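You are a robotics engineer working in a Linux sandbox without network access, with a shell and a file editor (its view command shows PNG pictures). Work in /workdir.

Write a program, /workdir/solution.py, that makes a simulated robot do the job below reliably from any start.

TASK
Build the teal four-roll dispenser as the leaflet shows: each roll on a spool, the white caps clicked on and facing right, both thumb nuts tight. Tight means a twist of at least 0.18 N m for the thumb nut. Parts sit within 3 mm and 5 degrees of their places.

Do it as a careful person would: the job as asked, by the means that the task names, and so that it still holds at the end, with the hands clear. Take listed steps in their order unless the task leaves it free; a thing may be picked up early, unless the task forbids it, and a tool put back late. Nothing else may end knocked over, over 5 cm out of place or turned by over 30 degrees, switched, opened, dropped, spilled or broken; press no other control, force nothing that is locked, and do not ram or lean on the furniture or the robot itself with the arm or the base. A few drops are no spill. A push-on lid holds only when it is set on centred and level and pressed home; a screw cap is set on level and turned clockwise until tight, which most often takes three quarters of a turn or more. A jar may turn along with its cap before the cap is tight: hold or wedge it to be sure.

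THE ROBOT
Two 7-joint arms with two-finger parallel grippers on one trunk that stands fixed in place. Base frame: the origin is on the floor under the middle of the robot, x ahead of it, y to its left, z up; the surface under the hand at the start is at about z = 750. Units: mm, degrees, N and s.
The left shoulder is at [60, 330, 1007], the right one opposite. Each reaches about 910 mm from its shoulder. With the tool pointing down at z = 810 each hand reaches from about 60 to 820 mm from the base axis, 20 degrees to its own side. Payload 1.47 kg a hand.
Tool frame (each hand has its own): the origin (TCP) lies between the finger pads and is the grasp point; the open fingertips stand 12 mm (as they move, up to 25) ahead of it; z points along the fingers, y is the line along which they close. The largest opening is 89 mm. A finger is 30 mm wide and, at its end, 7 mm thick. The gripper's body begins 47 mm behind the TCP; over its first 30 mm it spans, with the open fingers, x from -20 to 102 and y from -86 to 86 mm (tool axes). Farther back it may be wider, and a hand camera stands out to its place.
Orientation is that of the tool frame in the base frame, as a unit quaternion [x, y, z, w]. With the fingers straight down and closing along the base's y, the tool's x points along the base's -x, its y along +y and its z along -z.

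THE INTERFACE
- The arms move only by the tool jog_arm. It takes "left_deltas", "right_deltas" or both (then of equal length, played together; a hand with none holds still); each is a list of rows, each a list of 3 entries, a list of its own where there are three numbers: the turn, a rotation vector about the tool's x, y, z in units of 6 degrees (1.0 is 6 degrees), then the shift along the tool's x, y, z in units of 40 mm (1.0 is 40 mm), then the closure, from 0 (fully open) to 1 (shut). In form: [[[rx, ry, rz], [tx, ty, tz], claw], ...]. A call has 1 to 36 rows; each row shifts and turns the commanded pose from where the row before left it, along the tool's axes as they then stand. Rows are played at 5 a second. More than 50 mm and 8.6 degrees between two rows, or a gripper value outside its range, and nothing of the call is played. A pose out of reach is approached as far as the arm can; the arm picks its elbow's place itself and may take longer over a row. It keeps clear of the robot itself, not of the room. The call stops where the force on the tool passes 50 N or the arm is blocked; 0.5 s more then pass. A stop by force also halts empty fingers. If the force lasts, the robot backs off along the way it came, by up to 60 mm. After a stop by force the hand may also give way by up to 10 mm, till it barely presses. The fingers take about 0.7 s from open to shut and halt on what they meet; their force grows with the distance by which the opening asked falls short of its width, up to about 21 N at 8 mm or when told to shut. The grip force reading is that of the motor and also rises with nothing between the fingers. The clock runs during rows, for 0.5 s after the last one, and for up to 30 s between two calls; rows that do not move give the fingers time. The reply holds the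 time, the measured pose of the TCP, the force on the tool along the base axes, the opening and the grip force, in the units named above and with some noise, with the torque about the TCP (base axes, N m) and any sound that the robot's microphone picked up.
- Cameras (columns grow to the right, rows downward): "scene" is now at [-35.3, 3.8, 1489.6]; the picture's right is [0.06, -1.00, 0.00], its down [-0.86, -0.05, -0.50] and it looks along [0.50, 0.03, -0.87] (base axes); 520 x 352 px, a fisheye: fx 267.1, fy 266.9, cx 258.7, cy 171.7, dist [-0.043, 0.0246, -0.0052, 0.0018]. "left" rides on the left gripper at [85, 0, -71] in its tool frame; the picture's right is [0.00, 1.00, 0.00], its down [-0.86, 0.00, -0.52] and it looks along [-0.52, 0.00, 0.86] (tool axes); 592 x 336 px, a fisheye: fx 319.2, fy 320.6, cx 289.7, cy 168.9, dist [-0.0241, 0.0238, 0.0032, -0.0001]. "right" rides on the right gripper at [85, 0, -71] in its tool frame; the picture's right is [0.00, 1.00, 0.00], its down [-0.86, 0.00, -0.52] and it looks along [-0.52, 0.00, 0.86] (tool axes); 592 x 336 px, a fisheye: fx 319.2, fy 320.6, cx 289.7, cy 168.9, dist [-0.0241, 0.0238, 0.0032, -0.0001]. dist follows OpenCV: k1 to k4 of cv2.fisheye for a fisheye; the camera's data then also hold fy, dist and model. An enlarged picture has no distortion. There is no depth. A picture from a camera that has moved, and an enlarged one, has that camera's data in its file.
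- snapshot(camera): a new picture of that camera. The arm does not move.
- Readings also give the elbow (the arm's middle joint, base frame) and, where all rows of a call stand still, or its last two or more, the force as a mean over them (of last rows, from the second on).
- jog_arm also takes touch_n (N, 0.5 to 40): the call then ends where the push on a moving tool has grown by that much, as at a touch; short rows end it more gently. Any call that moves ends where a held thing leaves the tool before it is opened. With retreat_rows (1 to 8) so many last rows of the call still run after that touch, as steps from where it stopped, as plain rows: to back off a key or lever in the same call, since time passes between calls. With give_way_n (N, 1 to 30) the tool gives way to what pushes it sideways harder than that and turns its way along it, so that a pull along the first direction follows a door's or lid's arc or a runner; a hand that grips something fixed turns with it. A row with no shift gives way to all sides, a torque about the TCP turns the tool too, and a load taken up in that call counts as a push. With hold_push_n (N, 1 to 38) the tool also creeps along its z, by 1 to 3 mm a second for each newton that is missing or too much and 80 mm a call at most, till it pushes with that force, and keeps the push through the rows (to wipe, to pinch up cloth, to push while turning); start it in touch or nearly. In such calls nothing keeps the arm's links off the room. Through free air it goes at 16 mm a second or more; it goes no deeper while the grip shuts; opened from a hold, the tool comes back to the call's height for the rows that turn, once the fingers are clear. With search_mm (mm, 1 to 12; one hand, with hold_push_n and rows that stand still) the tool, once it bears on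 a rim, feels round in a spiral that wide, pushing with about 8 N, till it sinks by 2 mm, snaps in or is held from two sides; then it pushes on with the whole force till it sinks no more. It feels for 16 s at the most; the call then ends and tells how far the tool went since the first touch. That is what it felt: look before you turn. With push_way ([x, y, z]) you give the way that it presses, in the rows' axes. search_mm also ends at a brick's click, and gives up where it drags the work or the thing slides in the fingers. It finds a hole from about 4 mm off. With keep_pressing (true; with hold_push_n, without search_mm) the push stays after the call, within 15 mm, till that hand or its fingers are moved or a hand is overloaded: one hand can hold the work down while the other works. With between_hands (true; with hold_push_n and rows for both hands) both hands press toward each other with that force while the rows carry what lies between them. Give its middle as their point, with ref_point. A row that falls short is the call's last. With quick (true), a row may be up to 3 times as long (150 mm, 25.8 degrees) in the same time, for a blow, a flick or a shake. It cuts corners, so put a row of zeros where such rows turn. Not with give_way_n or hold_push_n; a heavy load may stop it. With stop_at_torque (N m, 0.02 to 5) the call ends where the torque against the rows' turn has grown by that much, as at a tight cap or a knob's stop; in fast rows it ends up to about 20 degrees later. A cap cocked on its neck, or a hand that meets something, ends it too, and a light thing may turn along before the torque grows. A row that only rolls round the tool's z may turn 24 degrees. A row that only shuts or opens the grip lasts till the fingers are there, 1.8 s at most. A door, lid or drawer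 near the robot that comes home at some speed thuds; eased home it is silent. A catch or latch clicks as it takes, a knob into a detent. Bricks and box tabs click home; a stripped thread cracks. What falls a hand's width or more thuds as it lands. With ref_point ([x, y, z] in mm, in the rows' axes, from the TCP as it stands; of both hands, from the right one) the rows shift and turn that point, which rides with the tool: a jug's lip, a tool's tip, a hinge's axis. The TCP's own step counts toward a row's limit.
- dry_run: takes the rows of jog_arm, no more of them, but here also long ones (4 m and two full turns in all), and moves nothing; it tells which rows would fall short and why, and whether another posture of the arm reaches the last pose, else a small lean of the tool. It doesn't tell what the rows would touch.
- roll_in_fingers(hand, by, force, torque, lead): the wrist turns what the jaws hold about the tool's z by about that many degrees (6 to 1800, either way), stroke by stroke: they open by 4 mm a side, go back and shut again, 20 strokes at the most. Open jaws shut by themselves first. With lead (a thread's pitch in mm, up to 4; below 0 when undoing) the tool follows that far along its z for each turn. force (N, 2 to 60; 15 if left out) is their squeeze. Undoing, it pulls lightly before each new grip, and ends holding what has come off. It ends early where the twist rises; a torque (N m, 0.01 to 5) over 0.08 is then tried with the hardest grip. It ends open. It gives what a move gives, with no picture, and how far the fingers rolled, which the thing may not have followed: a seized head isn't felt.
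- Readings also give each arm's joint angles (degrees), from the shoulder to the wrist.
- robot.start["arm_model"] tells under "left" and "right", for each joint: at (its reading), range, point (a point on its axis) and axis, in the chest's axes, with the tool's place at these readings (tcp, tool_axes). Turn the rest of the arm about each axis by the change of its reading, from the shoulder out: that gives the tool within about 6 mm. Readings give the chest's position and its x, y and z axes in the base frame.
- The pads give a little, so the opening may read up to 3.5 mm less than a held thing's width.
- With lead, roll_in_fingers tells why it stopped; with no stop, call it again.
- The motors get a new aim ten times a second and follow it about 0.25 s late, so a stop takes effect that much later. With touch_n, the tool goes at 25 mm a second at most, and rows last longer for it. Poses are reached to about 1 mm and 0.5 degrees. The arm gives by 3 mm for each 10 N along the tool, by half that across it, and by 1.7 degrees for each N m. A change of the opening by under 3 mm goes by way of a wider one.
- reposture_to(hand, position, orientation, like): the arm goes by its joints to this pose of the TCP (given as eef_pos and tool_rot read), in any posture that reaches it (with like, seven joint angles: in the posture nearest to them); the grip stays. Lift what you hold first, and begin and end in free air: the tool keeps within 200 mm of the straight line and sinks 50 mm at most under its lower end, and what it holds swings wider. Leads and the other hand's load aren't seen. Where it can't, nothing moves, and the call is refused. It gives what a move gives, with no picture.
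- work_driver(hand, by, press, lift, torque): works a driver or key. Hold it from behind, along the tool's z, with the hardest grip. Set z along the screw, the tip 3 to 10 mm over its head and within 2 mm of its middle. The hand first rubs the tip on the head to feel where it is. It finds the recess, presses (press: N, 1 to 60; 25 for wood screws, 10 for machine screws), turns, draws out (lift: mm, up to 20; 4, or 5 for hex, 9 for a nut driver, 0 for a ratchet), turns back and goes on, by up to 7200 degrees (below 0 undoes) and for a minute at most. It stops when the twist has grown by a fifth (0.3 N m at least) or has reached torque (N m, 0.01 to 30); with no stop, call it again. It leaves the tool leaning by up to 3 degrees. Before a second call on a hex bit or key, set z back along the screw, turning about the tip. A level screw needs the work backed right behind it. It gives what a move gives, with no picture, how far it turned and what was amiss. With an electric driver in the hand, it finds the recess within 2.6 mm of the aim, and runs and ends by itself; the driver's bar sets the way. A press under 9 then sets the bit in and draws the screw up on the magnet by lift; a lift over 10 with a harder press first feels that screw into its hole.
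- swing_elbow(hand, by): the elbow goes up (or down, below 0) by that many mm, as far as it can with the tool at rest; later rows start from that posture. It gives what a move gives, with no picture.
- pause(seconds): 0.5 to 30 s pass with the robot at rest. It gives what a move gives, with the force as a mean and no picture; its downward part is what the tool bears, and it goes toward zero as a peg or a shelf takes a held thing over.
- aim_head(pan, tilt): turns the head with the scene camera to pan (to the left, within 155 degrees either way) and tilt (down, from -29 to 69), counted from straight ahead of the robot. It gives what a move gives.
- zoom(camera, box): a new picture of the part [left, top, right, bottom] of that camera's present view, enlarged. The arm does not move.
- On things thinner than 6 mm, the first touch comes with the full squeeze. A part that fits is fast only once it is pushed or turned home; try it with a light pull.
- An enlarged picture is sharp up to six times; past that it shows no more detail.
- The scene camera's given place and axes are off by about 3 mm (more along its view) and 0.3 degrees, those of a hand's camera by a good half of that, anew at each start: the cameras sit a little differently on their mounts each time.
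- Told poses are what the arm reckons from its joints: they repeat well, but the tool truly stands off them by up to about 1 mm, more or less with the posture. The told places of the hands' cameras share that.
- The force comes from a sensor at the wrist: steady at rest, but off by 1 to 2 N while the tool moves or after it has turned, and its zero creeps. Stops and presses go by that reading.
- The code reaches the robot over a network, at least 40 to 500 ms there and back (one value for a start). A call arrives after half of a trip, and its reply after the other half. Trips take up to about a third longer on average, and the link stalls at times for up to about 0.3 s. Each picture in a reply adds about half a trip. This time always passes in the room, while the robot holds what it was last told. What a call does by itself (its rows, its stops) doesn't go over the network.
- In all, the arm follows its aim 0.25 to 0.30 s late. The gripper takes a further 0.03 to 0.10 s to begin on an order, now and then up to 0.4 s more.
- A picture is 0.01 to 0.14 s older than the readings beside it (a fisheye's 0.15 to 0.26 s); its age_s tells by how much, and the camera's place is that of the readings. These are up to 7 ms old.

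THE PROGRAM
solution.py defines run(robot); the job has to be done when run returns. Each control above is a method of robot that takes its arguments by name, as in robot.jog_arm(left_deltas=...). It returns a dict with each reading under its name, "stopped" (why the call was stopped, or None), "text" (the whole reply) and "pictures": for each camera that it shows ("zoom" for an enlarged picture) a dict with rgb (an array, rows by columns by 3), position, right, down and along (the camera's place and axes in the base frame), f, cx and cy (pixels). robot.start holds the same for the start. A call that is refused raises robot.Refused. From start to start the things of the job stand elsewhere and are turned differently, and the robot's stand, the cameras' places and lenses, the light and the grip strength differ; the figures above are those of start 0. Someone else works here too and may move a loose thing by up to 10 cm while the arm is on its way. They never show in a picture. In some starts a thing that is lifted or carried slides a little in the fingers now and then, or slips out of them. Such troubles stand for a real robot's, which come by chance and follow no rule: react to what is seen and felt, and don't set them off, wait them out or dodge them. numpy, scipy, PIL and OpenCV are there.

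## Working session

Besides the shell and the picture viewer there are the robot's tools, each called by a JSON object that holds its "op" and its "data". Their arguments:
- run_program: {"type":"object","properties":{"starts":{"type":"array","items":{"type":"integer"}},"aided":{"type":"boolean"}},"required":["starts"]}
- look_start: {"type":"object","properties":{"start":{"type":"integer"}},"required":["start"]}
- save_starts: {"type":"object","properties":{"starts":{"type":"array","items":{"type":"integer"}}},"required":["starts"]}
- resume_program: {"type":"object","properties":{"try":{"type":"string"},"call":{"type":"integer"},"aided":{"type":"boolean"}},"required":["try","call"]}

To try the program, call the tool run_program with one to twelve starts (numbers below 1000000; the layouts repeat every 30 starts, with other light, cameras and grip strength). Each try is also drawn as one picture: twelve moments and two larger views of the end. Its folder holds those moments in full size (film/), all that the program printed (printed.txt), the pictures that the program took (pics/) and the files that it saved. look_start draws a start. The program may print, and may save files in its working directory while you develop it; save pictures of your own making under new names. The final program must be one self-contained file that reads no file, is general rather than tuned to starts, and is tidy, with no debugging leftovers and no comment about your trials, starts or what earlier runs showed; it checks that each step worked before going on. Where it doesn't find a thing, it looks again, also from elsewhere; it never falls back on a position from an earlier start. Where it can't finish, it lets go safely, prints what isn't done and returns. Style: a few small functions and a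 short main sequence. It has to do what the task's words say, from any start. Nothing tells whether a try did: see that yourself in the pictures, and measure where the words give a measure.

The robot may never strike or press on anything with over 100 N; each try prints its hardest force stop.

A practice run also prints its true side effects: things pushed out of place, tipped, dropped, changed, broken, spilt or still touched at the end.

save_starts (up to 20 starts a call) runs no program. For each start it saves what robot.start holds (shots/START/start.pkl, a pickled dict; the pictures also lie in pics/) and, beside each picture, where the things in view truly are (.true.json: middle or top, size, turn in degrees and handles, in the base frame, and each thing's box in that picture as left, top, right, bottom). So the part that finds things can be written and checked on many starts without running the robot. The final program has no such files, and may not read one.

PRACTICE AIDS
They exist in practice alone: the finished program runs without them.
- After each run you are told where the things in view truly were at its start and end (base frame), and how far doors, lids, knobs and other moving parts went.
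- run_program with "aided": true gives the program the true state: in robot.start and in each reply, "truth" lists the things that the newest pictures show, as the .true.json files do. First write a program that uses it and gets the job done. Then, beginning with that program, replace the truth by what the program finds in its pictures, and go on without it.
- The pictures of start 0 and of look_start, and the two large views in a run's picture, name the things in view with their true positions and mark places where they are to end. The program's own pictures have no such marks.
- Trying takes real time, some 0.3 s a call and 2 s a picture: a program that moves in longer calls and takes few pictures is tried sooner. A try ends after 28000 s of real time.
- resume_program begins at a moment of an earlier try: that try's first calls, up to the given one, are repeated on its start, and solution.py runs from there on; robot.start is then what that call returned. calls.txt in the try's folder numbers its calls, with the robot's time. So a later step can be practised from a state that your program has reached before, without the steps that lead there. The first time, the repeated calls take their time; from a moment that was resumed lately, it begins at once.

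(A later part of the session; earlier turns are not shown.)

```bash
cd /workdir && sed -n 1,300p src/e_bench.py
```

```text
# ---------------------------------------------------------------- the workbench

def cheapest(costs):
    if costs.min() == np.inf:
        raise Trouble("the hand has no room")
    return costs.argmin()


class Bench:
    """The arms, and what is known of the things on the table."""

    def __init__(self, robot):
        self.robot = robot
        self.arms = [Arm(robot, side) for side in ("left", "right")]
        self.things, self.missing = [], []
        self.views = []  # close ones, taken since anything was touched
        self.base = self.rack = self.backdrop = None
        self.far_side = np.inf  # the x at which the kit ends
        self.correction = np.eye(4)  # of the head camera's pose
        self.grabs = 0  # tries at gripping since a part was last lifted
        self.setbacks, self.dice = 0, np.random.default_rng(0)

    @property
    def clicked(self):
        return any(arm.clicked for arm in self.arms)

    def all(self, kind):
        return [thing for thing in self.things if thing.kind is kind]

    def besides(self, *things):
        return [thing for thing in self.things if thing not in things]

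    def neighbours(self, part):
        """What could be moved to make room round a part."""
        return [thing for thing in self.besides(part)
                if thing.kind.holds and thing.kind is not SPOOL and near(thing.pose, part.pose, 60)]

    def lying(self):
        """The parts that lie on the bare table."""
        return [thing for thing in self.things if thing.kind.holds and thing.bottom() < TABLE + 2]

    def covered(self, thing):
        return any(it.kind.holds and near(it.pose, thing.pose, 30) and it.place[2] > thing.place[2] - 2
                   for it in self.besides(thing))

    def cloud(self, *without):
        return np.vstack([0 * Z] + [thing.cloud() for thing in self.besides(*without)])

    def lose(self, thing):
        if thing in self.things:
            self.things.remove(thing)
            self.missing.append(thing)

    def regain(self, thing, pose):
        thing.pose = pose
        self.missing.remove(thing)
        self.things.append(thing)

    def update(self, thing, score, seen):
        if score < SURE:
            self.lose(thing)
            raise Trouble(f"the {thing.kind.name} is not where it was expected")
        thing.pose = seen.pose

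    def track_host(self, views, host, part):
        """The score and match of what a part goes on. The rack is best told by the spools that stand in it."""
        standing = {spool: Thing(SPOOL, socket) for spool in self.all(SPOOL) for socket in SOCKETS
                    if host is self.rack and spool is not part and near(host.pose @ socket, spool.pose, 5)}
        whole = replace(host, fittings=[*host.fittings, *standing.values()])
        return track(views, whole, [*self.besides(host, part, *standing), part], LEVEL)

    def efforts(self, arm, poses, opening, cloud, most_lean=1, margin=-1):
        """How awkward each tool pose is (infinite if it won't do), and the joint angles for it."""
        boxes = gripper_boxes(opening, None)
        costs, joints = np.full(len(poses), np.inf), np.zeros((len(poses), 7))
        chosen = np.flatnonzero((corners(boxes) @ poses[:, 2, :3].T + poses[:, 2, 3]).min(0) > TABLE - 2)
        if len(chosen):
            joints[chosen], leans, poses = arm.solve(poses[chosen])
            for k, lean, pose, room in zip(chosen, leans, poses, arm.elbow_room(joints[chosen], cloud)):
                if lean < most_lean and abs(joints[k, 6]) < 160 and room > 0:
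                    strain = norm((joints[k] - USUAL[arm.side])[[2, 4]]) / 30
                    costs[k] = arm.handicap + lean + strain + self.crowding(boxes, pose, cloud, margin)
        return costs + min(2 * self.setbacks, 8) * self.dice.random(len(costs)), joints  # vary what has failed

    def crowding(self, boxes, pose, cloud, margin):
        (x, y, z), gaps = apply(pose, corners(boxes)).T, clearances(boxes, pose, cloud)
        if gaps.min() < margin or x.min() < TRUNK or y.min() < WALL + 20 or z.min() < TABLE - 2:
            return np.inf
        overhead = cloud[cloud[:, 2] > z.min() + 12]
        if len(overhead) and any(clearances(boxes, backed(pose, up), overhead).min() < margin for up in (12, 26, 42)):
            return np.inf
        return (30 / (gaps + 2)).sum() + 3 * max(TABLE + 1 - z.min(), 0) + max(x.max() - self.far_side, 0) / 10

    def easiest(self, arms, poses, opening, cloud, extra=0):
        """The arm and the index of the tool pose that go together best."""
        costs = np.array([costs + extra + norm(joints - arm.joints, axis=1) / 100
                          for arm in arms for costs, joints in [self.efforts(arm, poses, opening, cloud)]])
        return arms[cheapest(costs.min(1))], cheapest(costs.min(0))

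    def park(self, but=None):
        for arm in self.arms:
            if arm is not but:
                arm.park(self.cloud())

    def move(self, arm, pose):
        self.park(but=arm)
        arm.travel(pose, self.cloud())

    def overview(self, share=0.56):
        self.park()
        return View(enlarged(self.robot, "scene", share), self.correction)

    def peer(self, place, distance, earlier=()):
        """A hand camera's view of a place, from another side than the earlier views."""
        camera = turn(180 * X) @ shift(0, distance / 8, -distance)
        cameras = np.array([shift(place) @ turn(yaw * Z) @ turn(tilt) @ camera
                            for yaw in ROUND for tilt in (-25 * X, -5 * X, 15 * X, 22 * Y, -22 * Y)])
        eyes, poses = cameras[:, :3, 3], cameras @ inv(self.arms[0].mount)
        hidden = np.array([1 - visible(place + lattice(15, 10, 5), eye, [self.base]).mean() for eye in eyes])
        sameness = sum((0.7 - norm(eyes - view.eye, axis=1) / distance).clip(0) for view in earlier)
        arm, index = self.easiest(self.arms, poses, WIDEST, self.cloud(), 20 * hidden + 60 * sameness)
        arm.grip(WIDEST)
        self.move(arm, poses[index])
        return arm.look()

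    def inspect(self, place):
        """Close views of a place from two sides."""
        self.views = [self.peer(place, 250)]
        self.views.append(self.peer(place, 250, self.views))
        return self.views

    def face_base(self):
        """Turns the head till it sees the base, and then toward it. Returns the base as seen."""
        for pan in (-8, 35, -50):
            self.robot.aim_head(pan=pan + 3 * self.setbacks, tilt=52)
            view = self.overview(0.75)
            middle = apply(view.pose, Z * (TABLE - view.eye[2]) / view.pose[2, 2])
            score, base = find([view], Thing(BASE), (), middle, 400)
            if score > SURE:
                x, y, z = unit(apply(base.pose, 70 * Y) - view.eye)
                self.robot.aim_head(pan=float(np.degrees(np.arctan2(y, x))), tilt=float(2 - np.degrees(np.arcsin(z))))
                return base
        raise Trouble("the base is not to be seen")

    def find_base(self):
        """Measures the base with a hand's camera, and sets the head's camera right by that."""
        self.base = base = self.face_base()
        self.things = [base]
        self.add(Thing(LEAFLET), self.overview(0.75))
        self.update(base, *find([self.peer(apply(base.pose, 40 * Y), 340)], base, (), base.footing(), 30))
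        view = self.overview()
        seen = fit([view], find([view], base, (), base.footing(), 30)[1], (), (20, 20, 10, 0.1, 0.1, 20))
        self.correction = self.correction @ view.correction(seen, base)

    def add(self, thing, view):
        score, seen = find([view], thing, self.things, self.base.footing(), 400)
        if score < SURE:
            score, seen = find([self.peer(seen.place, 340)], thing, self.things, seen.footing(), 160)
        self.update(thing, score, seen)
        self.things.append(thing)

    def rack_matches(self, view, kind, parts):
        """Matches for a rack near its parts, and under each pair of them."""
        places = [part.footing() for part in parts]
        yield find([view], Thing(kind), self.things, np.mean(places, axis=0), 100)
        for (a, b), hole in itertools.product(itertools.combinations(places, 2), RACK_HOLES[:3]):
            pose = shift(a) @ turn(np.degrees(np.arctan2(*(b - a)[1::-1])) * Z) @ shift(-hole * X)
            yield match([view], [None], Thing(kind, pose), self.things, LEVEL)

    def take_stock(self):
        self.park()
        for arm in self.arms:
            arm.calibrate()
        self.find_base()
        view = self.overview()
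        self.add(replace(RACKED_SUPPORTS), view)
        self.things[-1:] = Thing(SUPPORT, self.things[-1].pose), *self.things[-1].fitted()
        self.missing = [Thing(kind) for kind in (*ROLLS, PLATE, NUT, NUT, *[CAP] * 4, *[SPOOL] * 4)]
        self.seek([view], self.base.place, 420)
        for kind, part in ((SPOOL_RACK, SPOOL), (CAP_RACK, CAP), (PLATE_STAND, PLATE)):
            self.things.append(max(self.rack_matches(view, kind, self.locate(part)), key=first)[1])
        self.rack = self.all(SPOOL_RACK)[0]
        self.far_side = self.cloud(*self.all(LEAFLET))[:, 0].max()
        self.backdrop = view.light.copy()
        for part in self.things:
            if part.kind.holds:
                view.blot_out(self.backdrop, part)

    def seek(self, views, place, radius):
        for thing in list(self.missing):
            if thing.kind is SPOOL and self.covered(thing):
                score, seen = 1, thing
            else:
                score, seen = find(views, thing, self.things, np.r_[place[:2], TABLE], radius)
            if score > (CERTAIN - min(self.setbacks, 5) / 50 if thing.strayed and thing.kind.holds else SURE):
                self.regain(thing, seen.pose)

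    def recover(self, view, footing, radius):
        """Looks closely wherever a view hints at a missing thing."""
        for thing in self.missing:
            thing.strayed = True
        for thing in list(self.missing):
            if thing in self.missing:
                score, seen = match([view], [None], thing, self.things, thing.kind.spread)
                score, seen = max((score + 0.05, seen), find([view], thing, self.things, footing, radius), key=first)
                if score > 0.15:
                    self.seek(self.inspect(seen.place), seen.place, 60)

    def survey(self):
        """Checks that each loose thing is where it was last seen, and seeks those that are not."""
        view, self.views = self.overview(), []
        view.discount(self.backdrop)
        self.recover(view, self.base.footing(), 420)
        for thing in [thing for thing in self.things if thing.kind.holds or thing is self.base]:
            if not self.covered(thing) and match([view], [None], thing, self.besides(thing), STILL)[0] < 0.25:
                self.lose(thing)
        self.recover(view, self.base.footing(), 420)

    def locate(self, kind):
        """The things of a kind. Where the head has missed one, a hand's camera looks for it."""
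        places = [thing.footing() for thing in self.missing if thing.kind is kind and thing.place.any()]
        for place in [*places, *apply(self.base.pose, box((0, -170, 170), (30, 200), 0))]:
            if any(thing.kind is kind for thing in self.missing):
                self.recover(self.peer(place, 320), np.r_[place[:2], TABLE], 160)
        if not self.all(kind):
            raise Trouble(f"no {kind.name} is to be seen")
        return self.all(kind)

    def free_spots(self):
        """The roomiest points on the table within the kit."""
        kit = ConvexHull(self.cloud(*self.all(LEAFLET))[1:, :2]).equations
        spots = self.base.footing() + lattice(300, 25)
        spots = spots[within([kit], spots[:, :2], -30)]
        return spots[np.argsort(-KDTree(self.cloud()[:, :2]).query(spots[:, :2])[0])[:10]]


# ---------------------------------------------------------------- picking and placing

@dataclass
class Grasp:
    cost: float
    arm: Arm
    part: Thing
    pose: np.ndarray
    width: float
    mounts: bool  # whether the part can go to its seat in this grasp


def spun(pose, kind):
    return pose @ np.array([turn(angle * Z) for angle in kind.spins])


def dipping(bench, reel):
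    """The poses of a reel that dips one flange into its bay and eases the loose support aside till the other fits."""
    way = bench.base.pose[:3, 0] * np.sign((bench.base.place - reel[:3, 3]) @ bench.base.pose[:3, 0])
    return [nudged(reel, np.r_[ahead * way + height * Z, tilt * np.cross(Z, way)]) for ahead, height, tilt
            in ((3, 47, 12), (3, 33.6, 12), (6.5, 33.6, 12), (2, 30, 0), (0, 24, 0), (0, -1, 0))]


def placings(bench, arm, kind, goal, tool, opening, cloud):
    """For each turn in which a part fits its goal: how awkward it is to put it there, and the joint angles."""
    poses = spun(raised(goal, kind.proud), kind) @ tool
    costs, joints = bench.efforts(arm, poses, opening, cloud, most_lean=1 if arm.held else 0.5)
    if kind in REELS:
        costs += 20 * arm.solve(spun(dipping(bench, goal)[1], kind) @ tool)[1]
    return costs, joints


def grasps(bench, arms, parts, goal=None):
    """The grasps that bring one of the parts to a goal; without a goal, those that merely lift it."""
    mounts = goal is not None
    margin = 1.5 if mounts and bench.setbacks % 2 else -1
    for arm, part in itertools.product(arms, parts):
        cloud, own = bench.cloud(part), part.at(np.eye(4)).cloud()
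        for hold in part.kind.holds:
            for tool, cost in hold.for_mounting() if mounts else hold.from_all_sides():
                if not mounts and clearances(gripper_boxes(hold.width + 7, None), tool, own)[0] < 0:
                    continue  # the fingers would close on a wider place
                poses, opening = spun(part.pose, part.kind) @ tool, hold.width + SLACK
                costs, start = bench.efforts(arm, poses, opening, cloud, 6, margin)
                costs += cost + norm(start - arm.joints, axis=1) / 100
                if mounts and costs.min() < np.inf:
                    placing, end = placings(bench, arm, part.kind, goal, tool, opening, cloud)
                    costs += (placing[:, None] + norm(start - end[:, None], axis=2) / 100).min(0)
                if costs.min() < np.inf:
                    yield Grasp(costs.min(), arm, part, poses[costs.argmin()], hold.width, mounts)


def plan(bench, arms, parts, goal):
    """The best grasp, if there is any."""
    options = list(grasps(bench, arms, parts, goal)) or grasps(bench, arms, parts)
    return min(options, key=lambda grasp: grasp.cost, default=None)


def examine(bench, views, part, goal):
    others, views = bench.besides(part), [view for view in views if view.shows(part.cloud()).all()] or views[-1:]
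    poses = [part.pose, goal] if goal is not None and near(goal, part.pose, 45) else [part.pose]
    if len(views) > 1 and part.kind in (CAP, NUT):  # they look much the same upside down
```

```bash
cd /workdir && sed -n 301,520p src/e_bench.py; sed -n 183,226p src/b_kit.py
```

```text
        poses.append(part.pose @ turn(180 * X))
    matches = [track(views, part.at(pose), others, LOOSE) for pose in poses]
    if len(views) == 1 or matches[0][0] < CERTAIN:
        matches.append(find(views, part, others, part.footing(), 25))
    score, seen = likeliest(views, others, matches)
    bench.update(part, score, seen.settled() if part.strayed else seen)


def approach(bench, parts, goal=None):
    """Chooses one of the parts and looks at it from above its grasp. Returns that grasp, if there is any."""
    grasp = plan(bench, bench.arms, parts, goal)
    if parts and not (grasp and (grasp.mounts or bench.views)):
        part = grasp.part if grasp else parts[0]
        examine(bench, bench.inspect(part.place), part, goal)
        grasp = plan(bench, bench.arms, parts, goal)
    for _ in range(4):
        if not grasp:
            break
        arm, seen_from = grasp.arm, grasp.pose
        arm.grip(grasp.width + SLACK)
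        bench.move(arm, backed(grasp.pose, 55))
        examine(bench, [*bench.views, arm.look()], grasp.part, goal)
        grasp = plan(bench, [arm], [grasp.part], goal)
        if grasp and near(seen_from, grasp.pose, 15, 35):
            return grasp
    return None


def way_out(bench, part):
    """The slide that gives a part the most room and runs it into the least."""
    fixed, obstacles = bench.besides(part, *bench.lying()), KDTree(bench.cloud(part))
    lengthwise = unit(part.pose[:3, 0] * (1, 1, 0)) * (30 + part.kind.shape.radius / 2)

    def merit(way):
        clash = np.mean([part.at(shift(step) @ part.pose).overlap(fixed) for step in np.linspace(0, way, 8)])
        return obstacles.query(part.cloud() + way)[0].clip(0, 30).mean() - 1000 * clash

    return max((apply(turn(yaw * Z), share * lengthwise) for yaw in ROUND for share in (0.5, 1, 1.3)), key=merit)


def drag(bench, part):
    """Draws a part that the fingers can't get round into the open, with their tips on its top."""
    way, points = way_out(bench, part), part.cloud()
    front = part.place + unit(way) * max(part.kind.shape.radius - 22, 0)
    top = points[(3 * points[:, 2] - norm(points - front, axis=1)).argmax()]
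    poses = np.array([shift(top) @ turn(yaw * Z) @ turn((180 + lean) * X) @ shift(aside, 0, -fingertip(0))
                      for yaw in ROUND for lean in (0, 25, -25) for aside in (0, 8, -8)])
    passed = [bench.cloud(part, *bench.lying()) - step for step in np.linspace(way / 3, way, 3)]
    arm, index = bench.easiest(bench.arms, poses, 0, np.vstack([bench.cloud(part), *passed]))
    arm.grip(0)
    bench.move(arm, raised(poses[index], 20))
    bench.lose(part)
    arm.jog(raised(poses[index], -10), pace=2, touch_n=3)
    arm.press(3)
    arm.jog(raised(arm.aim, -2.2))  # the arm's give keeps up a light push
    arm.jog(shift(way) @ arm.aim, pace=4, touch_n=8)
    arm.rise(50)


def lift(bench, grasp):
    if not grasp:
        raise Trouble("there is no way to grip it")
    arm, part, bench.views = grasp.arm, grasp.part, []
    bench.lose(part)
    arm.grip(grasp.width + SLACK)
    arm.posture(backed(grasp.pose, 30))
    arm.jog(arm.solve(grasp.pose[None], arm.joints[None])[2][0], pace=4, touch_n=8)
    if not near(arm.pose, grasp.pose, 3.5, 8):
        raise Trouble("the fingers met something on their way down")
    arm.grip(0)
    if abs(arm.width - grasp.width) > 4.5:
        raise Trouble("the fingers did not close on it")
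    miss = offset(np.eye(4), inv(arm.pose) @ grasp.pose) * (1, 0, 1, 0, 1, 0)  # the pads centre the part
    arm.held, arm.taken_from = part.at(nudged(np.eye(4), miss) @ inv(grasp.pose) @ part.pose), part.pose
    bench.grabs = 0
    arm.rise(25)


def set_down(bench, arm, pose):
    bench.move(arm, raised(pose, 25))
    arm.jog(pose, pace=3, touch_n=4)
    arm.release()


def righting_efforts(bench, lying):
    """How awkward it is to grip a support from its top, for poses in which it lies flat."""
    poses = np.array([shift(*pose[:2, 3], TABLE + 30) @ turn(np.degrees(np.arctan2(*pose[1::-1, 2])) * Z)
                      for pose in lying]) @ shift(25 * X) @ turn(225 * Y)
    return np.min([bench.efforts(arm, poses, 60, bench.cloud())[0] for arm in bench.arms], axis=0).clip(0, 200)


def stand_up(bench, arm):
    """Sets the held part down where there is room, as upright as the hand can turn it."""
    points = np.vstack([arm.held.cloud(), corners(gripper_boxes(arm.width, None))])
    leans = (*tilts(*range(-35, 60, 5)), 35 * X, -35 * X)
    poses = [turn(yaw * Z) @ turn(180 * X) @ turn(lean) @ shift(-arm.held.place)
             for yaw in ROUND[::2] for lean in leans]
    poses = [raised(pose, -apply(pose, points)[:, 2].min()) for pose in poses]
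    poses = np.vstack([shift(spot) @ poses for spot in bench.free_spots()])
    parts = poses @ arm.held.pose
    costs = tilt = np.degrees(np.arccos(parts[:, 2, 2].clip(-1, 1)))
    if arm.held.kind is SUPPORT:  # rather than let it topple, lay it ready for a better grasp
        costs, flat = np.where(tilt < 11, 3 * tilt, 300 + abs(tilt - 90)), abs(tilt - 90) < 12
        costs[flat] = 80 + righting_efforts(bench, parts[flat]) if flat.any() else 0
    set_down(bench, arm, poses[bench.easiest([arm], poses, arm.width + SLACK, bench.cloud(), costs)[1]])


def track_held(bench, arm, view, held):
    """The score and match of a held part. The hand sees a support edge on, so the head helps where it has slid."""
    freedom = HELD, arm.pose[:3, [2, 0, 1]], range(-24, 25, 4)
    score, seen = track([view], held, bench.things, *freedom)
    if held.kind is not SUPPORT or score > 0.7 and near(seen.pose, held.pose, 3, 4):
        return score, seen
    head = View(enlarged(bench.robot, "scene", 0.3), bench.correction, view.foreground)
    return max((score - 0.2, seen), track([head, view], held, bench.things, *freedom), key=first)


def line_up(bench, arm, host, seat):
    """Brings the held part over its seat, looking at both together. Returns the tool pose that seats it."""
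    hover = arm.held.kind.hover
    for _ in range(4):
        arm.posture(raised(host.pose @ seat @ inv(arm.held.pose), hover))
        view, held = arm.look(), arm.held.at(arm.pose @ arm.held.pose)
        bench.update(held, *track_held(bench, arm, view, held))
        bench.update(host, *bench.track_host([view], host, held))
        arm.held.pose = inv(arm.pose) @ held.pose
        if near(held.pose, raised(host.pose @ seat, hover), 5, 6):
            return host.pose @ seat @ inv(arm.held.pose)
    raise Trouble("it does not line up")


def lower(arm, target):
    """Lowers the held part gently, and feels round for the way in if it bears too early."""
    kind = arm.held.kind
    arm.posture(raised(target, kind.entry + 9))
    arm.jog(raised(target, -1), pace=1.5, touch_n=4)
    for options in ({}, {"search_mm": 3}):
        if arm.pose[2, 3] > target[2, 3] + kind.drop:
            arm.press(5, **options)


def dip(bench, arm, target):
    """Lowers the held reel into its bay, as far as it goes."""
    start, *poses = dipping(bench, target @ arm.held.pose) @ inv(arm.held.pose)
    arm.posture(start)
    for pose in poses:
        arm.jog(pose, pace=1.5, touch_n=4)
        if arm.pose[2, 3] > pose[2, 3] + 1.5:
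            break


def insert(bench, arm, host, seat):
    """Carries the held part to its seat and lowers it in."""
    kind, tool = arm.held.kind, inv(arm.held.pose)
    costs, joints = placings(bench, arm, kind, host.pose @ seat, tool, arm.width + SLACK - 2, bench.cloud())
    seat = spun(seat, kind)[cheapest(costs + norm(joints - arm.joints, axis=1) / 100)]
    bench.move(arm, raised(host.pose @ seat @ tool, kind.hover))
    for aside in (0, 1, -1, 2, -2):
        target = line_up(bench, arm, host, shift(aside * X) @ seat)
        if kind in REELS:
            dip(bench, arm, target)
        else:
            lower(arm, target)
        if arm.pose[2, 3] < target[2, 3] + kind.drop:
            return
        arm.rise(12)
    raise Trouble("it does not go in")


def seated(bench, arm, part, host, seat):
    """Looks whether a part sits in its seat. A cap that has clicked does."""
    if part.kind is CAP and bench.clicked:
        return True
    views, others, proud = [arm.look()], bench.besides(part), part.kind.proud
    if not bench.covered(host):
        bench.update(host, *max(bench.track_host(views, host, part), (0.6, host), key=first))
    score, steady = track(views, part, others, STILL)  # a loose fit may stray to a shadow's edge
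    best = max((score + 0.04, steady), track(views, part, others, LOOSE), key=first)
    bench.update(part, *likeliest(views, others, [best]))
    return any(near(raised(pose, height), part.pose, 2.8 + proud / 8, 9) and pose[:3, 2] @ part.pose[:3, 2] > 0.997
               for pose in spun(host.pose @ seat, part.kind) for height in (0, proud / 2, proud))


def check(bench, arm, part, host, seat):
    if not seated(bench, arm, part, host, seat):
        bench.lose(part)
        raise Trouble("it does not sit right")


def carry(bench, grasp, host, seat):
    """Takes a part to its seat, or, where the grasp won't do for that, to where a better one can be had."""
    lift(bench, grasp)
    arm, part = grasp.arm, grasp.part
    if not grasp.mounts:
        stand_up(bench, arm)
        raise Trouble(f"the {part.kind.name} had to be set down first")
    part.pose = host.pose @ seat
    insert(bench, arm, host, seat)
    arm.release()
    bench.regain(part, host.pose @ seat)
    check(bench, arm, part, host, seat)


def mount(bench, parts, host, seat):
    """Sees to it that one of the parts sits in a seat of the host. Returns it, and the arm that hovers over it."""
    goal = host.pose @ seat
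    in_the_way = [part for part in parts if near(part.pose, goal, 45)]
    strays = [part for part in parts if part.strayed and bench.setbacks < 6]
    parts = in_the_way or strays or parts
    grasp = approach(bench, parts, goal)
    if not (grasp and near(grasp.part.pose, goal, 15) and seated(bench, grasp.arm, grasp.part, host, seat)):
        grasp = grasp or approach(bench, bench.neighbours(parts[0]))
        part, bench.grabs = grasp.part if grasp else parts[0], bench.grabs + 1
        if bench.grabs % 3 == 0 and (part.kind is PLATE or part in bench.lying()):
            drag(bench, part)
            raise Trouble(f"the {part.kind.name} had to be drawn into the open first")
        carry(bench, grasp, host, seat)
    part, goal = grasp.part, host.pose @ seat
    part.pose, part.strayed = shift((part.place - goal[:3, 3]) * (1, 1, part.kind.proud > 0)) @ goal, False
    return part, grasp.arm
    def bottom(self):
        return self.cloud()[:, 2].min()

    def footing(self):
        """The point under it on the table, or on whatever taller it lies on."""
        return np.r_[self.place[:2], self.bottom() if self.bottom() > TABLE + 15 else TABLE]

    def settled(self):
        """The thing, laid flat on the table if it nearly lies so."""
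        axis = self.pose[:3, 2] * np.sign(self.pose[2, 2])
        flat = nudged(self.pose, np.r_[0 * Z, np.degrees(np.cross(axis, Z))])
        flat = raised(flat, TABLE - self.at(flat).bottom())
        return self.at(flat) if near(flat, self.pose, 2.5, 10) else self

    def resting(self, footing, *rests):
        """The thing lying on a point with these tilts, turned every way."""
        step = 30 if self.kind.spins == ROUND else 12 if self.kind is SUPPORT else 4
        for tilt in rests:
            height = self.kind.perch * (not tilt.any() and footing[2] == TABLE) - self.at(turn(tilt)).bottom()
            for yaw in np.arange(0, 360 if norm(tilt) % 180 else 360 / len(self.kind.spins), step):
                yield self.at(shift(footing + height * Z) @ turn(yaw * Z) @ turn(tilt))

    def overlap(self, others):
        """The share of it that lies inside the others."""
        points, radius = apply(self.pose, thinned(self.kind.shape.inside, 100)), self.kind.shape.radius
        return sum(kind.shape.contains(apply(inv(pose), points)).mean() for other in others
                   for kind, pose in other.pieces() if norm(pose[:3, 3] - self.place) < kind.shape.radius + radius)

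    def surfaced(self, others, eye):
        """The thing, brought toward the eye till it is out of the others."""
        closer = (self.at(shift(way * unit(eye - self.place)) @ self.pose) for way in range(0, 100, 4))
        return next((thing for thing in closer if thing.overlap(others) < 0.12), self)

    def outline(self, eye, others=()):
        """Points and directions of the edges that show from the eye."""
        edges = np.vstack([kind.shape.outline(apply(inv(pose), eye)) @ pose[:3, :3].T + [pose[:3, 3], 0 * Z]
                           for kind, pose in self.pieces()])
        return edges[visible(edges[:, 0], eye, [self, *others])].swapaxes(0, 1)


RACKED_SUPPORTS = Thing(replace(SUPPORT, rests=tilts(0), perch=0, holds=()), fittings=[
    Thing(SUPPORT, shift(-42 * X)), Thing(SUPPORT, shift(42 * X)), Thing(SUPPORT_RACK, shift(-35 * Z))])
```

```bash
cd /workdir && ls runs/056_start1014 | head -30; wc -l runs/056_start1014/log.txt; cat dev/tail.py; cat dev/b.sh
```

```text
backdrop.npy
calls.txt
film
film.png
log.txt
pics
printed.txt
recs.pkl
solution.py
start.pkl
state29.pkl
state467.pkl
state57.pkl
state92.pkl
113 runs/056_start1014/log.txt

# ======== development log
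import pickle, time, sys, traceback, resource
from functools import cache
np.set_printoptions(precision=1,suppress=True,linewidth=200)
class D: truth=[]; n=0; z=-1; t=0; recs=[]; bench=None
class Proxy:
    def __init__(s,r): s.r=r; s.start=r.start; s.Refused=r.Refused
    def __getattr__(s,name):
        def call(**k):
            try: r=getattr(s.r,name)(**k)
            except s.Refused as e: D.n+=1; log('REFUSED',name,k,e); raise
            D.n+=1; D.t=r.get('time',D.t)
            if name=='zoom': D.z+=1; D.truth=r.get('truth') or []
            L=[l.split(';')[0][:100] for l in r['text'].split('\n') if not l.startswith(('left_','right_','time','chest','head','hardest','stops so','truth')) and 'joints allow' not in l and l.strip()]
            side=k.get('hand') or ('left' if 'left_deltas' in k else 'right')
            o={a:b for a,b in k.items() if a in('touch_n','hold_push_n','search_mm','by','torque','stop_at_torque','give_way_n')}
            if name=='reposture_to' and norm(np.subtract(r[side+'_eef_pos'],k['position']))>3: L.append('SHORT of %s'%np.array(k['position']))
            if name=='reposture_to' and abs(np.subtract(r[side+'_joint angles'],k['like'])).max()>35: L.append('POSTURE %s %s'%(r[side+'_joint angles'],np.array(k['like'])))
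            if name not in('zoom','snapshot','aim_head') and (L or o): log('  ',name[:4],*['%s=%s'%x for x in o.items()],np.array(r[side+'_eef_pos']),'F',np.array(r[side+'_force']),'w',r[side+'_grip_width'],*[l.replace('stopped in row','row').replace(' (left hand)','').replace(' (right hand)','').replace('the force on the tool changed by as much as was asked','touch').replace('it sank and bears again, or is held from two sides','sank').replace('tool went since the first touch','went') for l in L])
            return r
        return call
import builtins
def print(*a):
    with open('log.txt','a') as f: builtins.print(*a,file=f)
def log(*a): print('c%d z%d'%(D.n,D.z),*a)
def pack(t): return (t.kind.name,t.pose.copy(),[pack(f) for f in t.fittings])
def err(t,quiet=0):
    N={'support':'reel support','spool':'tape spool','cap':'spool cap'}; k=t.kind
    T=D.truth['things'] if isinstance(D.truth,dict) else D.truth
    T=[x for x in T if x['name']==N.get(k.name,k.name.replace(' reel',' roll').replace(' roll',' tape roll'))]
    if not T: return ''
    c=apply(t.pose,(k.shape.edges[:,0].min(0)+k.shape.edges[:,0].max(0))/2); x=min(T,key=lambda x:norm(c-x['centre']))
    if quiet and norm(c-x['centre'])<4 and abs(x['tilt']-tilt(t.pose))<8: return ''
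    return 'ERR %s t%s'%(c-x['centre'],x['tilt'])
def tilt(p): return np.degrees(np.arccos(np.clip(p[2,2],-1,1)))
def wrap(owner,name):
    def deco(f):
        old=globals()[name] if owner is None else getattr(owner,name)
        new=lambda *a,**k: f(old,*a,**k)
        globals().__setitem__(name,new) if owner is None else setattr(owner,name,new)
    return deco
@wrap(View,'__init__')
def _(old,s,p,c,*a): old(s,p,c,*a); s.z=D.z; s.corr=c
for nm in ('track','find'):
    @wrap(None,nm)
    def _(old,V,t,o,*a,nm=nm):
        r=old(V,t,o,*a); D.recs.append((V[-1].z,[(s.z,s.corr,[pack(x) for x in s.foreground]) for s in V],nm,pack(t),[pack(x) for x in o],a,r[0],pack(r[1]))); return r
@wrap(Bench,'update')
def _(old,s,t,sc,b):
    log('  see',t.kind.name,'%.2f'%sc,b.place,'t%.1f'%tilt(b.pose),'moved',offset(t.pose,b.pose)[:3],err(b)); return old(s,t,sc,b)
@wrap(Bench,'seek')
def _(old,s,*a):
    M=list(s.missing); n=len(D.recs); old(s,*a); R=[x for x in D.recs[n:] if x[5][1]==a[2]]
    if M and len(M)<12: log('SEEK',*['%s %.2f %s t%.0f %s'%(x[3][0],x[6],x[7][1][:3,3].round().astype(int),tilt(x[7][1]),err(unpack(x[7]),1)) for x in R],*['MISSING '+t.kind.name for t in s.missing])
@wrap(Arm,'calibrate')
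def _(old,s): old(s); log('cal',offset(np.eye(4),s.correction))
@wrap(None,'plan')
def _(old,b,*a,**k):
    r=old(b,*a,**k)
    log('  plan',*(['%.1f'%r.cost,r.arm.side,r.part.kind.name,r.pose[:3,3],'z',r.pose[:3,2],'cam',r.pose[:3,0],'w',r.width,'' if r.mounts else 'RESCUE'] if r else ['inf'])); return r
@wrap(None,'match')
def _(old,V,T,t,o,spread,*a):
    r=old(V,T,t,o,spread,*a)
    if spread is STILL and r[0]<.35: log('  weak',t.kind.name,'%.2f'%r[0],t.place)
    return r
@wrap(None,'way_out')
def _(old,b,p): r=old(b,p); log('DRAG',p.kind.name,p.place,r); return r
@wrap(Bench,'peer')
def _(old,s,*a): a[1]==320 and log('PEER',*a[:2]); return old(s,*a)
@wrap(None,'line_up')
def _(old,b,arm,*a): r=old(b,arm,*a); log('  target',r[:3,3]); return r
@wrap(None,'attempt')
def _(old,b,name,*a):
    D.bench=b; log('STEP',name,'t=%.0f cpu=%.0f'%(D.t,time.process_time()))
    if b.things: pickle.dump(dict(things=[pack(t) for t in b.things],missing=[pack(t) for t in b.missing],b={k:v for k,v in vars(b).items() if k in('wall','far_side','correction')},arms=[x.correction for x in b.arms],step=D.step),open('state%d.pkl'%D.n,'wb'))
    D.step+=1; D.drop=list(DROPS)
    if b.things and D.rng.random()<SHOVE: b.base.pose=nudged(b.base.pose,D.rng.uniform(-1,1,6)*(50,50,0,0,0,15)); log('DROP fake base shove',b.base.place)
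    return old(b,name,*a)
GAP=False; SHOVE=0; D.step=0; DROPS=(); FAST=False; D.drop=[]; PDROP=1; D.rng=np.random.default_rng()
@wrap(Arm,'travel')
def _(old,s,*a):
    k=[k for k in D.drop if s.held and k in s.held.kind.name]
    if not k: return old(s,*a)
    D.drop.remove(k[0])
    gap=GAP and s.held.kind is PLATE
    if D.rng.random()>PDROP and not gap: return old(s,*a)
    legs=[]; s.posture=lambda *x:legs.append(x); old(s,*a); del s.posture
    P=[s.pose]+[l[0] for l in legs]; w=np.array([norm(offset(p,q)[:3]) for p,q in zip(P,P[1:])]); k=D.rng.choice(len(w),p=w/w.sum())
    f=D.rng.random()
    if gap:
        y=P[-1][1,3]+D.rng.uniform(0,40); k=min(i for i in range(len(legs)) if P[i+1][1,3]<=y); f=np.clip((P[k][1,3]-y)/(P[k][1,3]-P[k+1][1,3]),0,1)
    for l in legs[:k]: s.posture(*l)
    o=offset(P[k],P[k+1]); s.posture(nudged(P[k],f*o),s.joints+f*(legs[k][1]-s.joints))
    log('DROP',s.held.kind.name,(s.pose@s.held.pose)[:3,3]); s.opening=s.width+6; h,s.held=s.held,None; s.jog(shift(20*unit(o[:3]))@s.aim,pace=11,rest=2); s.held=h; s.grip(0)
@wrap(None,'tighten')
def _(old,*a):
    if not FAST: old(*a)
RESUME=None; SKIP=(); STOP=99
def unpack(p):
    K={k.name:k for k in [v for v in list(globals().values()) if isinstance(v,Kind)]+ROLLS+REELS}
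    return Thing(K[p[0]],p[1],[unpack(f) for f in p[2]])
@wrap(None,'leaflet')
def _(old):
    S=[s for s in old() if not any(k in s[0] for k in SKIP)]
    if not RESUME: return S[:STOP]
    D.step-=1; return S[:1]+S[D.step+1:STOP]
@wrap(Bench,'take_stock')
def _(old,b):
    if not RESUME: old(b); np.save('backdrop.npy',b.backdrop); return
    b.backdrop=np.load('/workdir/runs/'+RESUME[0]+'/backdrop.npy'); np.save('backdrop.npy',b.backdrop)
    S=D.S; b.things=[unpack(p) for p in S['things']]; b.missing=[unpack(p) for p in S['missing']]; vars(b).update(S['b'])
    b.base=b.all(BASE)[0]; b.rack=b.all(SPOOL_RACK)[0]; r=b.robot.pause(seconds=0.5)
    for a,c in zip(b.arms,S['arms']): a.correction=c; a.read(r); a.aim=a.pose; a.opening=min(a.width,89)
@wrap(None,'run')
def _(old,robot):
    r=Proxy(robot)
    if RESUME:
        d='/workdir/runs/'+RESUME[0]; D.S=pickle.load(open(d+'/state%d.pkl'%RESUME[1],'rb')); D.step=D.S['step']
        try: r.start=pickle.load(open(d+'/start.pkl','rb'))
        except OSError: r.start=pickle.load(open('/workdir/shots/0/start.pkl','rb'))
    pickle.dump(r.start,open('start.pkl','wb'))
    try: old(r)
    except Exception: print(traceback.format_exc(-3))
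    pickle.dump(D.recs,open('recs.pkl','wb')); log('END t=%.0f cpu=%.0f mem=%dMB'%(D.t,time.process_time(),resource.getrusage(0).ru_maxrss/1024))
cd /workdir; cat src/*.py dev/tail.py > solution.py; echo "$1" >> solution.py; python -m pyflakes solution.py 2>/dev/null | grep -v redefin | head; python -m py_compile solution.py
```

```bash
cd /workdir && cut -c1-190 runs/056_start1014/log.txt | sed -n '25,113p'
```

```text
c75 z12    jog_ touch_n=6 [ 677.5 -122.1  831.9] F [ 0.   0.4 -0.5] w 13.9
c83 z14   see support 0.78 [ 534.9 -111.1  812.3] t0.8 moved [ 0.3 -1.1 -8.5] ERR [-0.1 -1.1 -1.7] t0
c83 z14   see base 0.88 [ 534.5 -109.7  749. ] t0.1 moved [-0.1  0.1  0. ] 
c86 z15   see support 0.91 [ 534.4 -110.7  821.2] t0.1 moved [-0.  -0.2 -0.1] ERR [-0.6 -1.7 -0.8] t1
c86 z15   see base 0.87 [ 534.7 -109.7  749.1] t0.1 moved [ 0.2 -0.   0.2] 
c86 z15   target [ 535.  -108.6  817.1]
c88 z15    jog_ touch_n=4 [ 535.1 -108.4  816.8] F [-0.2 -1.7  1.2] w 13.9
c92 z16   see base 0.87 [ 534.9 -109.6  749. ] t0.1 moved [ 0.2  0.1 -0.1] 
c92 z16   see support 0.94 [ 534.7 -109.5  786.1] t0.1 moved [-0.1  0.2 -0. ] ERR [-0.3 -0.5 -0.9] t0
c92 z16 STEP support 3 t=171 cpu=50
c98 z17   plan 28.9 right support [ 761.3 -122.7  807. ] z [-0. -0. -1.] cam [-0.  1. -0.] w 14 
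c106 z18   see support 0.85 [ 761.6 -122.4  784.9] t0.0 moved [ 0.3  0.2 -0.1] ERR [-0.4 -0.4 -0.1] t0
c106 z18   plan 28.1 right support [ 761.6 -122.4  806.9] z [ 0. -0. -1.] cam [-0.  1. -0.] w 14 
c108 z18    jog_ touch_n=8 [ 761.5 -122.5  807.5] F [ 0.1  0.1 -0.2] w 26.4
c110 z18    jog_ touch_n=6 [ 760.  -122.6  832.4] F [-0.7  0.1 -1.1] w 13.9
c112 z18    repo [ 758.1 -120.7  891.3] F [-0.5  0.9 -0.3] w 0.0 stopped: the held thing left the tool SHORT of [714.9 -95.2 892.4]
support 3: it slipped out of the fingers
c128 z21 SEEK support 0.71 [812 -97 756] t90 
c128 z21   plan 47.3 right support [811.2 -97.4 776. ] z [ 0.5  0.  -0.9] cam [-0.9 -0.  -0.5] w 62 RESCUE
c141 z22   see support 0.75 [812.5 -97.2 755.1] t90.3 moved [ 0.2  0.2 -1.4] ERR [-0.5 -0.2 -1.9] t90
c141 z22   plan 45.7 right support [811.4 -97.3 774.7] z [ 0.5  0.  -0.9] cam [-0.9 -0.  -0.5] w 62 RESCUE
c143 z22    jog_ touch_n=8 [811.1 -97.7 774.6] F [ 0.   0.1 -0.2] w 74.4
c145 z22    jog_ touch_n=6 [810.7 -97.2 799.3] F [ 0.1 -0.3 -0.7] w 61.9
c147 z22    repo [809.5 -95.5 873.9] F [ 0.1  0.  -1.6] w 0.0 stopped: the held thing left the tool SHORT of [720.2 -20.8 874.3] POSTURE [24.2, 51.6, -8.5, 67.7, -4.8, 31.9, -157.4] [  35.8 
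support 3: it slipped out of the fingers
c171 z25 SEEK support 0.76 [ 804 -136  760] t95 
c171 z25   plan 52.3 right support [ 795.9 -133.6  778.4] z [ 0.7 -0.1 -0.7] cam [0.7 0.  0.7] w 70 RESCUE
c177 z26   see support 0.78 [ 803.5 -136.   761.1] t94.0 moved [-0.2 -0.4  1.1] ERR [-1.5 -1.  -1.9] t94
c177 z26   plan 52.5 right support [ 795.9 -133.6  779.6] z [ 0.7 -0.1 -0.7] cam [0.7 0.  0.7] w 70 RESCUE
c179 z26    jog_ touch_n=8 [ 795.6 -133.6  779.7] F [ 0.4  0.  -0.1] w 82.1
support 3: the fingers did not close on it
c210 z29 SEEK support 0.70 [ 833 -157  754] t89 
c210 z29   plan 70.7 right support [ 824.6 -153.6  771.4] z [ 0.7 -0.3 -0.7] cam [ 0.7 -0.2  0.7] w 70 RESCUE
c218 z30   see support 0.77 [ 832.8 -157.2  755.2] t87.8 moved [-0.2 -0.3  0.8] ERR [-1.2 -1.2 -1.8] t90
c218 z30   plan 67.9 right support [ 824.4 -153.7  772.2] z [ 0.7 -0.3 -0.7] cam [ 0.7 -0.2  0.7] w 70 RESCUE
c220 z30    jog_ touch_n=8 [ 823.5 -150.1  785.8] F [-3.6  0.  -1.2] w 82.1 row 7: touch
support 3: the fingers met something on their way down
c239 z33 SEEK support 0.75 [ 834 -157  757] t90 
c239 z33   plan 64.4 right support [ 825.1 -153.7  773.9] z [ 0.7 -0.2 -0.7] cam [ 0.7 -0.2  0.7] w 70 RESCUE
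c253 z34   see support 0.79 [ 832.9 -157.3  756.8] t88.1 moved [-0.6 -0.7 -0. ] ERR [-1.1 -1.3 -0.2] t90
c253 z34   plan 62.8 right support [ 824.6 -153.9  773.9] z [ 0.7 -0.3 -0.7] cam [ 0.7 -0.2  0.7] w 70 RESCUE
c253 z34 DRAG support [ 832.9 -157.3  756.8] [ 11.6 -22.2   0. ]
c258 z34    jog_ touch_n=3 [ 831.7 -171.   786.3] F [-0.3  0.   1. ] w 0.0 row 14: touch
c259 z34    jog_ hold_push_n=3 [ 832.  -171.2  786.3] F [-1.5 -0.3  3. ] w 0.0
c261 z34    jog_ touch_n=8 [ 833.2 -172.3  786.3] F [ 0.2 -0.4  0.7] w 0.0 row 3: touch
support 3: the support had to be drawn into the open first
c291 z37 SEEK support 0.69 [ 831 -155  754] t89 
c291 z37   plan 72.8 right support [ 822.9 -152.2  771.3] z [ 0.7 -0.2 -0.7] cam [ 0.7 -0.2  0.7] w 70 RESCUE
c299 z38   see support 0.77 [ 831.  -155.7  755.4] t87.9 moved [-0.3 -0.4  1.2] ERR [-1.  -1.7 -1.6] t90
c299 z38   plan 70.1 right support [ 822.8 -152.3  772.5] z [ 0.7 -0.3 -0.7] cam [ 0.7 -0.2  0.7] w 70 RESCUE
c301 z38    jog_ touch_n=8 [ 822.1 -147.1  787.5] F [-3.9  1.2 -1.1] w 82.1 row 7: touch
support 3: the fingers met something on their way down
c307 z38    repo [ 738.3 -205.2 1254.5] F [ 0.2  0.2 -0.1] w 88.8 SHORT of [ 737.2 -206.3 1257.7]
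c321 z41 SEEK support 0.74 [ 832 -155  756] t90 
c321 z41   plan 60.0 right support [ 823.5 -152.1  773.7] z [ 0.7 -0.2 -0.7] cam [ 0.7 -0.2  0.7] w 70 RESCUE
c329 z41    repo [ 733.9 -198.2 1263.8] F [-0.1 -0.3 -0.2] w 81.6 SHORT of [ 734.9 -197.3 1260.9]
c335 z42   see support 0.80 [ 831.  -155.6  756.3] t88.4 moved [-0.8 -0.7 -0.1] ERR [-1.  -1.6 -0.7] t90
c335 z42   plan 65.8 right support [ 822.6 -152.4  773.4] z [ 0.7 -0.2 -0.7] cam [ 0.7 -0.2  0.7] w 70 RESCUE
c337 z42    jog_ touch_n=8 [ 822.1 -151.4  786.5] F [-3.9  0.  -1.2] w 82.1 row 7: touch
support 3: the fingers met something on their way down
c344 z42    repo [ 662.9 -215.4 1352.4] F [-0.1 -0.2 -0.1] w 88.8 SHORT of [ 661.9 -217.2 1355. ]
c345 z42    repo [ 568.  -221.6 1436.1] F [-0.5 -0.2 -0.2] w 88.8 SHORT of [ 565.7 -222.4 1439.1]
c357 z45 SEEK support 0.75 [ 832 -155  757] t90 
c357 z45   plan 66.0 right support [ 823.6 -152.3  773.7] z [ 0.7 -0.2 -0.7] cam [ 0.7 -0.2  0.7] w 70 RESCUE
c371 z46   see support 0.79 [ 830.9 -155.6  756.2] t88.5 moved [-1.1 -0.5 -0.3] ERR [-1.1 -1.6 -0.8] t90
c371 z46   plan 66.4 right support [ 822.4 -152.4  773.3] z [ 0.7 -0.2 -0.7] cam [ 0.7 -0.2  0.7] w 70 RESCUE
c371 z46 DRAG support [ 830.9 -155.6  756.2] [ 17.6 -17.9   0. ]
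c376 z46    jog_ touch_n=3 [ 834.2 -156.6  786.4] F [0.  0.1 0.8] w 0.0 row 13: touch
c377 z46    jog_ hold_push_n=3 [ 834.2 -156.3  786.4] F [-0.1  0.5  3.1] w 0.0
c379 z46    jog_ touch_n=8 [ 835.7 -156.5  786.5] F [-0.2 -0.2  1.5] w 0.0 row 3: touch
support 3: the support had to be drawn into the open first
c409 z49 SEEK support 0.72 [ 832 -156  754] t89 
c409 z49   plan 64.8 right support [ 824.  -152.5  771.4] z [ 0.7 -0.2 -0.7] cam [ 0.7 -0.2  0.7] w 70 RESCUE
c417 z50   see support 0.79 [ 831.9 -155.6  755.2] t88.6 moved [-0.5 -0.1  0.9] ERR [-1.1 -1.6 -1.8] t90
c417 z50   plan 68.2 right support [ 823.6 -152.4  772.4] z [ 0.7 -0.2 -0.7] cam [ 0.7 -0.2  0.7] w 70 RESCUE
c419 z50    jog_ touch_n=8 [ 822.8 -152.6  772.5] F [-3.1 -0.3  0. ] w 82.3
support 3: the fingers did not close on it
c427 z50    repo [ 665.4 -216.  1351.1] F [-0.1 -0.1 -0.5] w 65.5 SHORT of [ 663.7 -217.1 1353.7]
c440 z53 SEEK support 0.76 [ 833 -159  757] t87 
c440 z53   plan 55.8 right support [ 831.6 -158.9  776.7] z [ 0.5  0.1 -0.9] cam [-0.8 -0.3 -0.5] w 62 RESCUE
c454 z54   see support 0.77 [ 833.8 -158.9  754.8] t90.2 moved [ 0.5  0.4 -2.3] ERR [-0.2 -0.9 -2.2] t90
c454 z54   plan 52.2 right support [ 832.7 -159.2  774.4] z [ 0.5  0.2 -0.9] cam [-0.8 -0.2 -0.5] w 62 RESCUE
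c456 z54    jog_ touch_n=8 [ 832.7 -159.2  775.3] F [ 0.6 -0.3  0.3] w 73.7
c458 z54    jog_ touch_n=6 [ 833.  -159.8  799.9] F [ 0.1  0.2 -0.4] w 61.9
c465 z54    jog_ touch_n=4 [373.   47.4 788.2] F [ 0.2 -0.2 -0.2] w 61.9
support 3: the support had to be set down first
c467 z54 STEP clearing the hands t=942 cpu=287
Not done: support 3, making the orange reel
c474 z54 END t=953 cpu=287 mem=295MB
```

```bash
cd /workdir && python dev/show.py 056_start1014 28 29 30 34 38 50 2>&1 | tail -3; sed -n '218,222p;258,263p' runs/056_start1014/calls.txt | cut -c1-300
```

```text
218 438.2 s zoom
219 441.7 s reposture_to
220 444.0 s jog_arm
221 445.4 s jog_arm
222 447.0 s jog_arm
258 525.5 s jog_arm
259 527.9 s jog_arm
260 528.9 s jog_arm
261 530.2 s jog_arm
262 531.8 s jog_arm
263 533.2 s jog_arm
```

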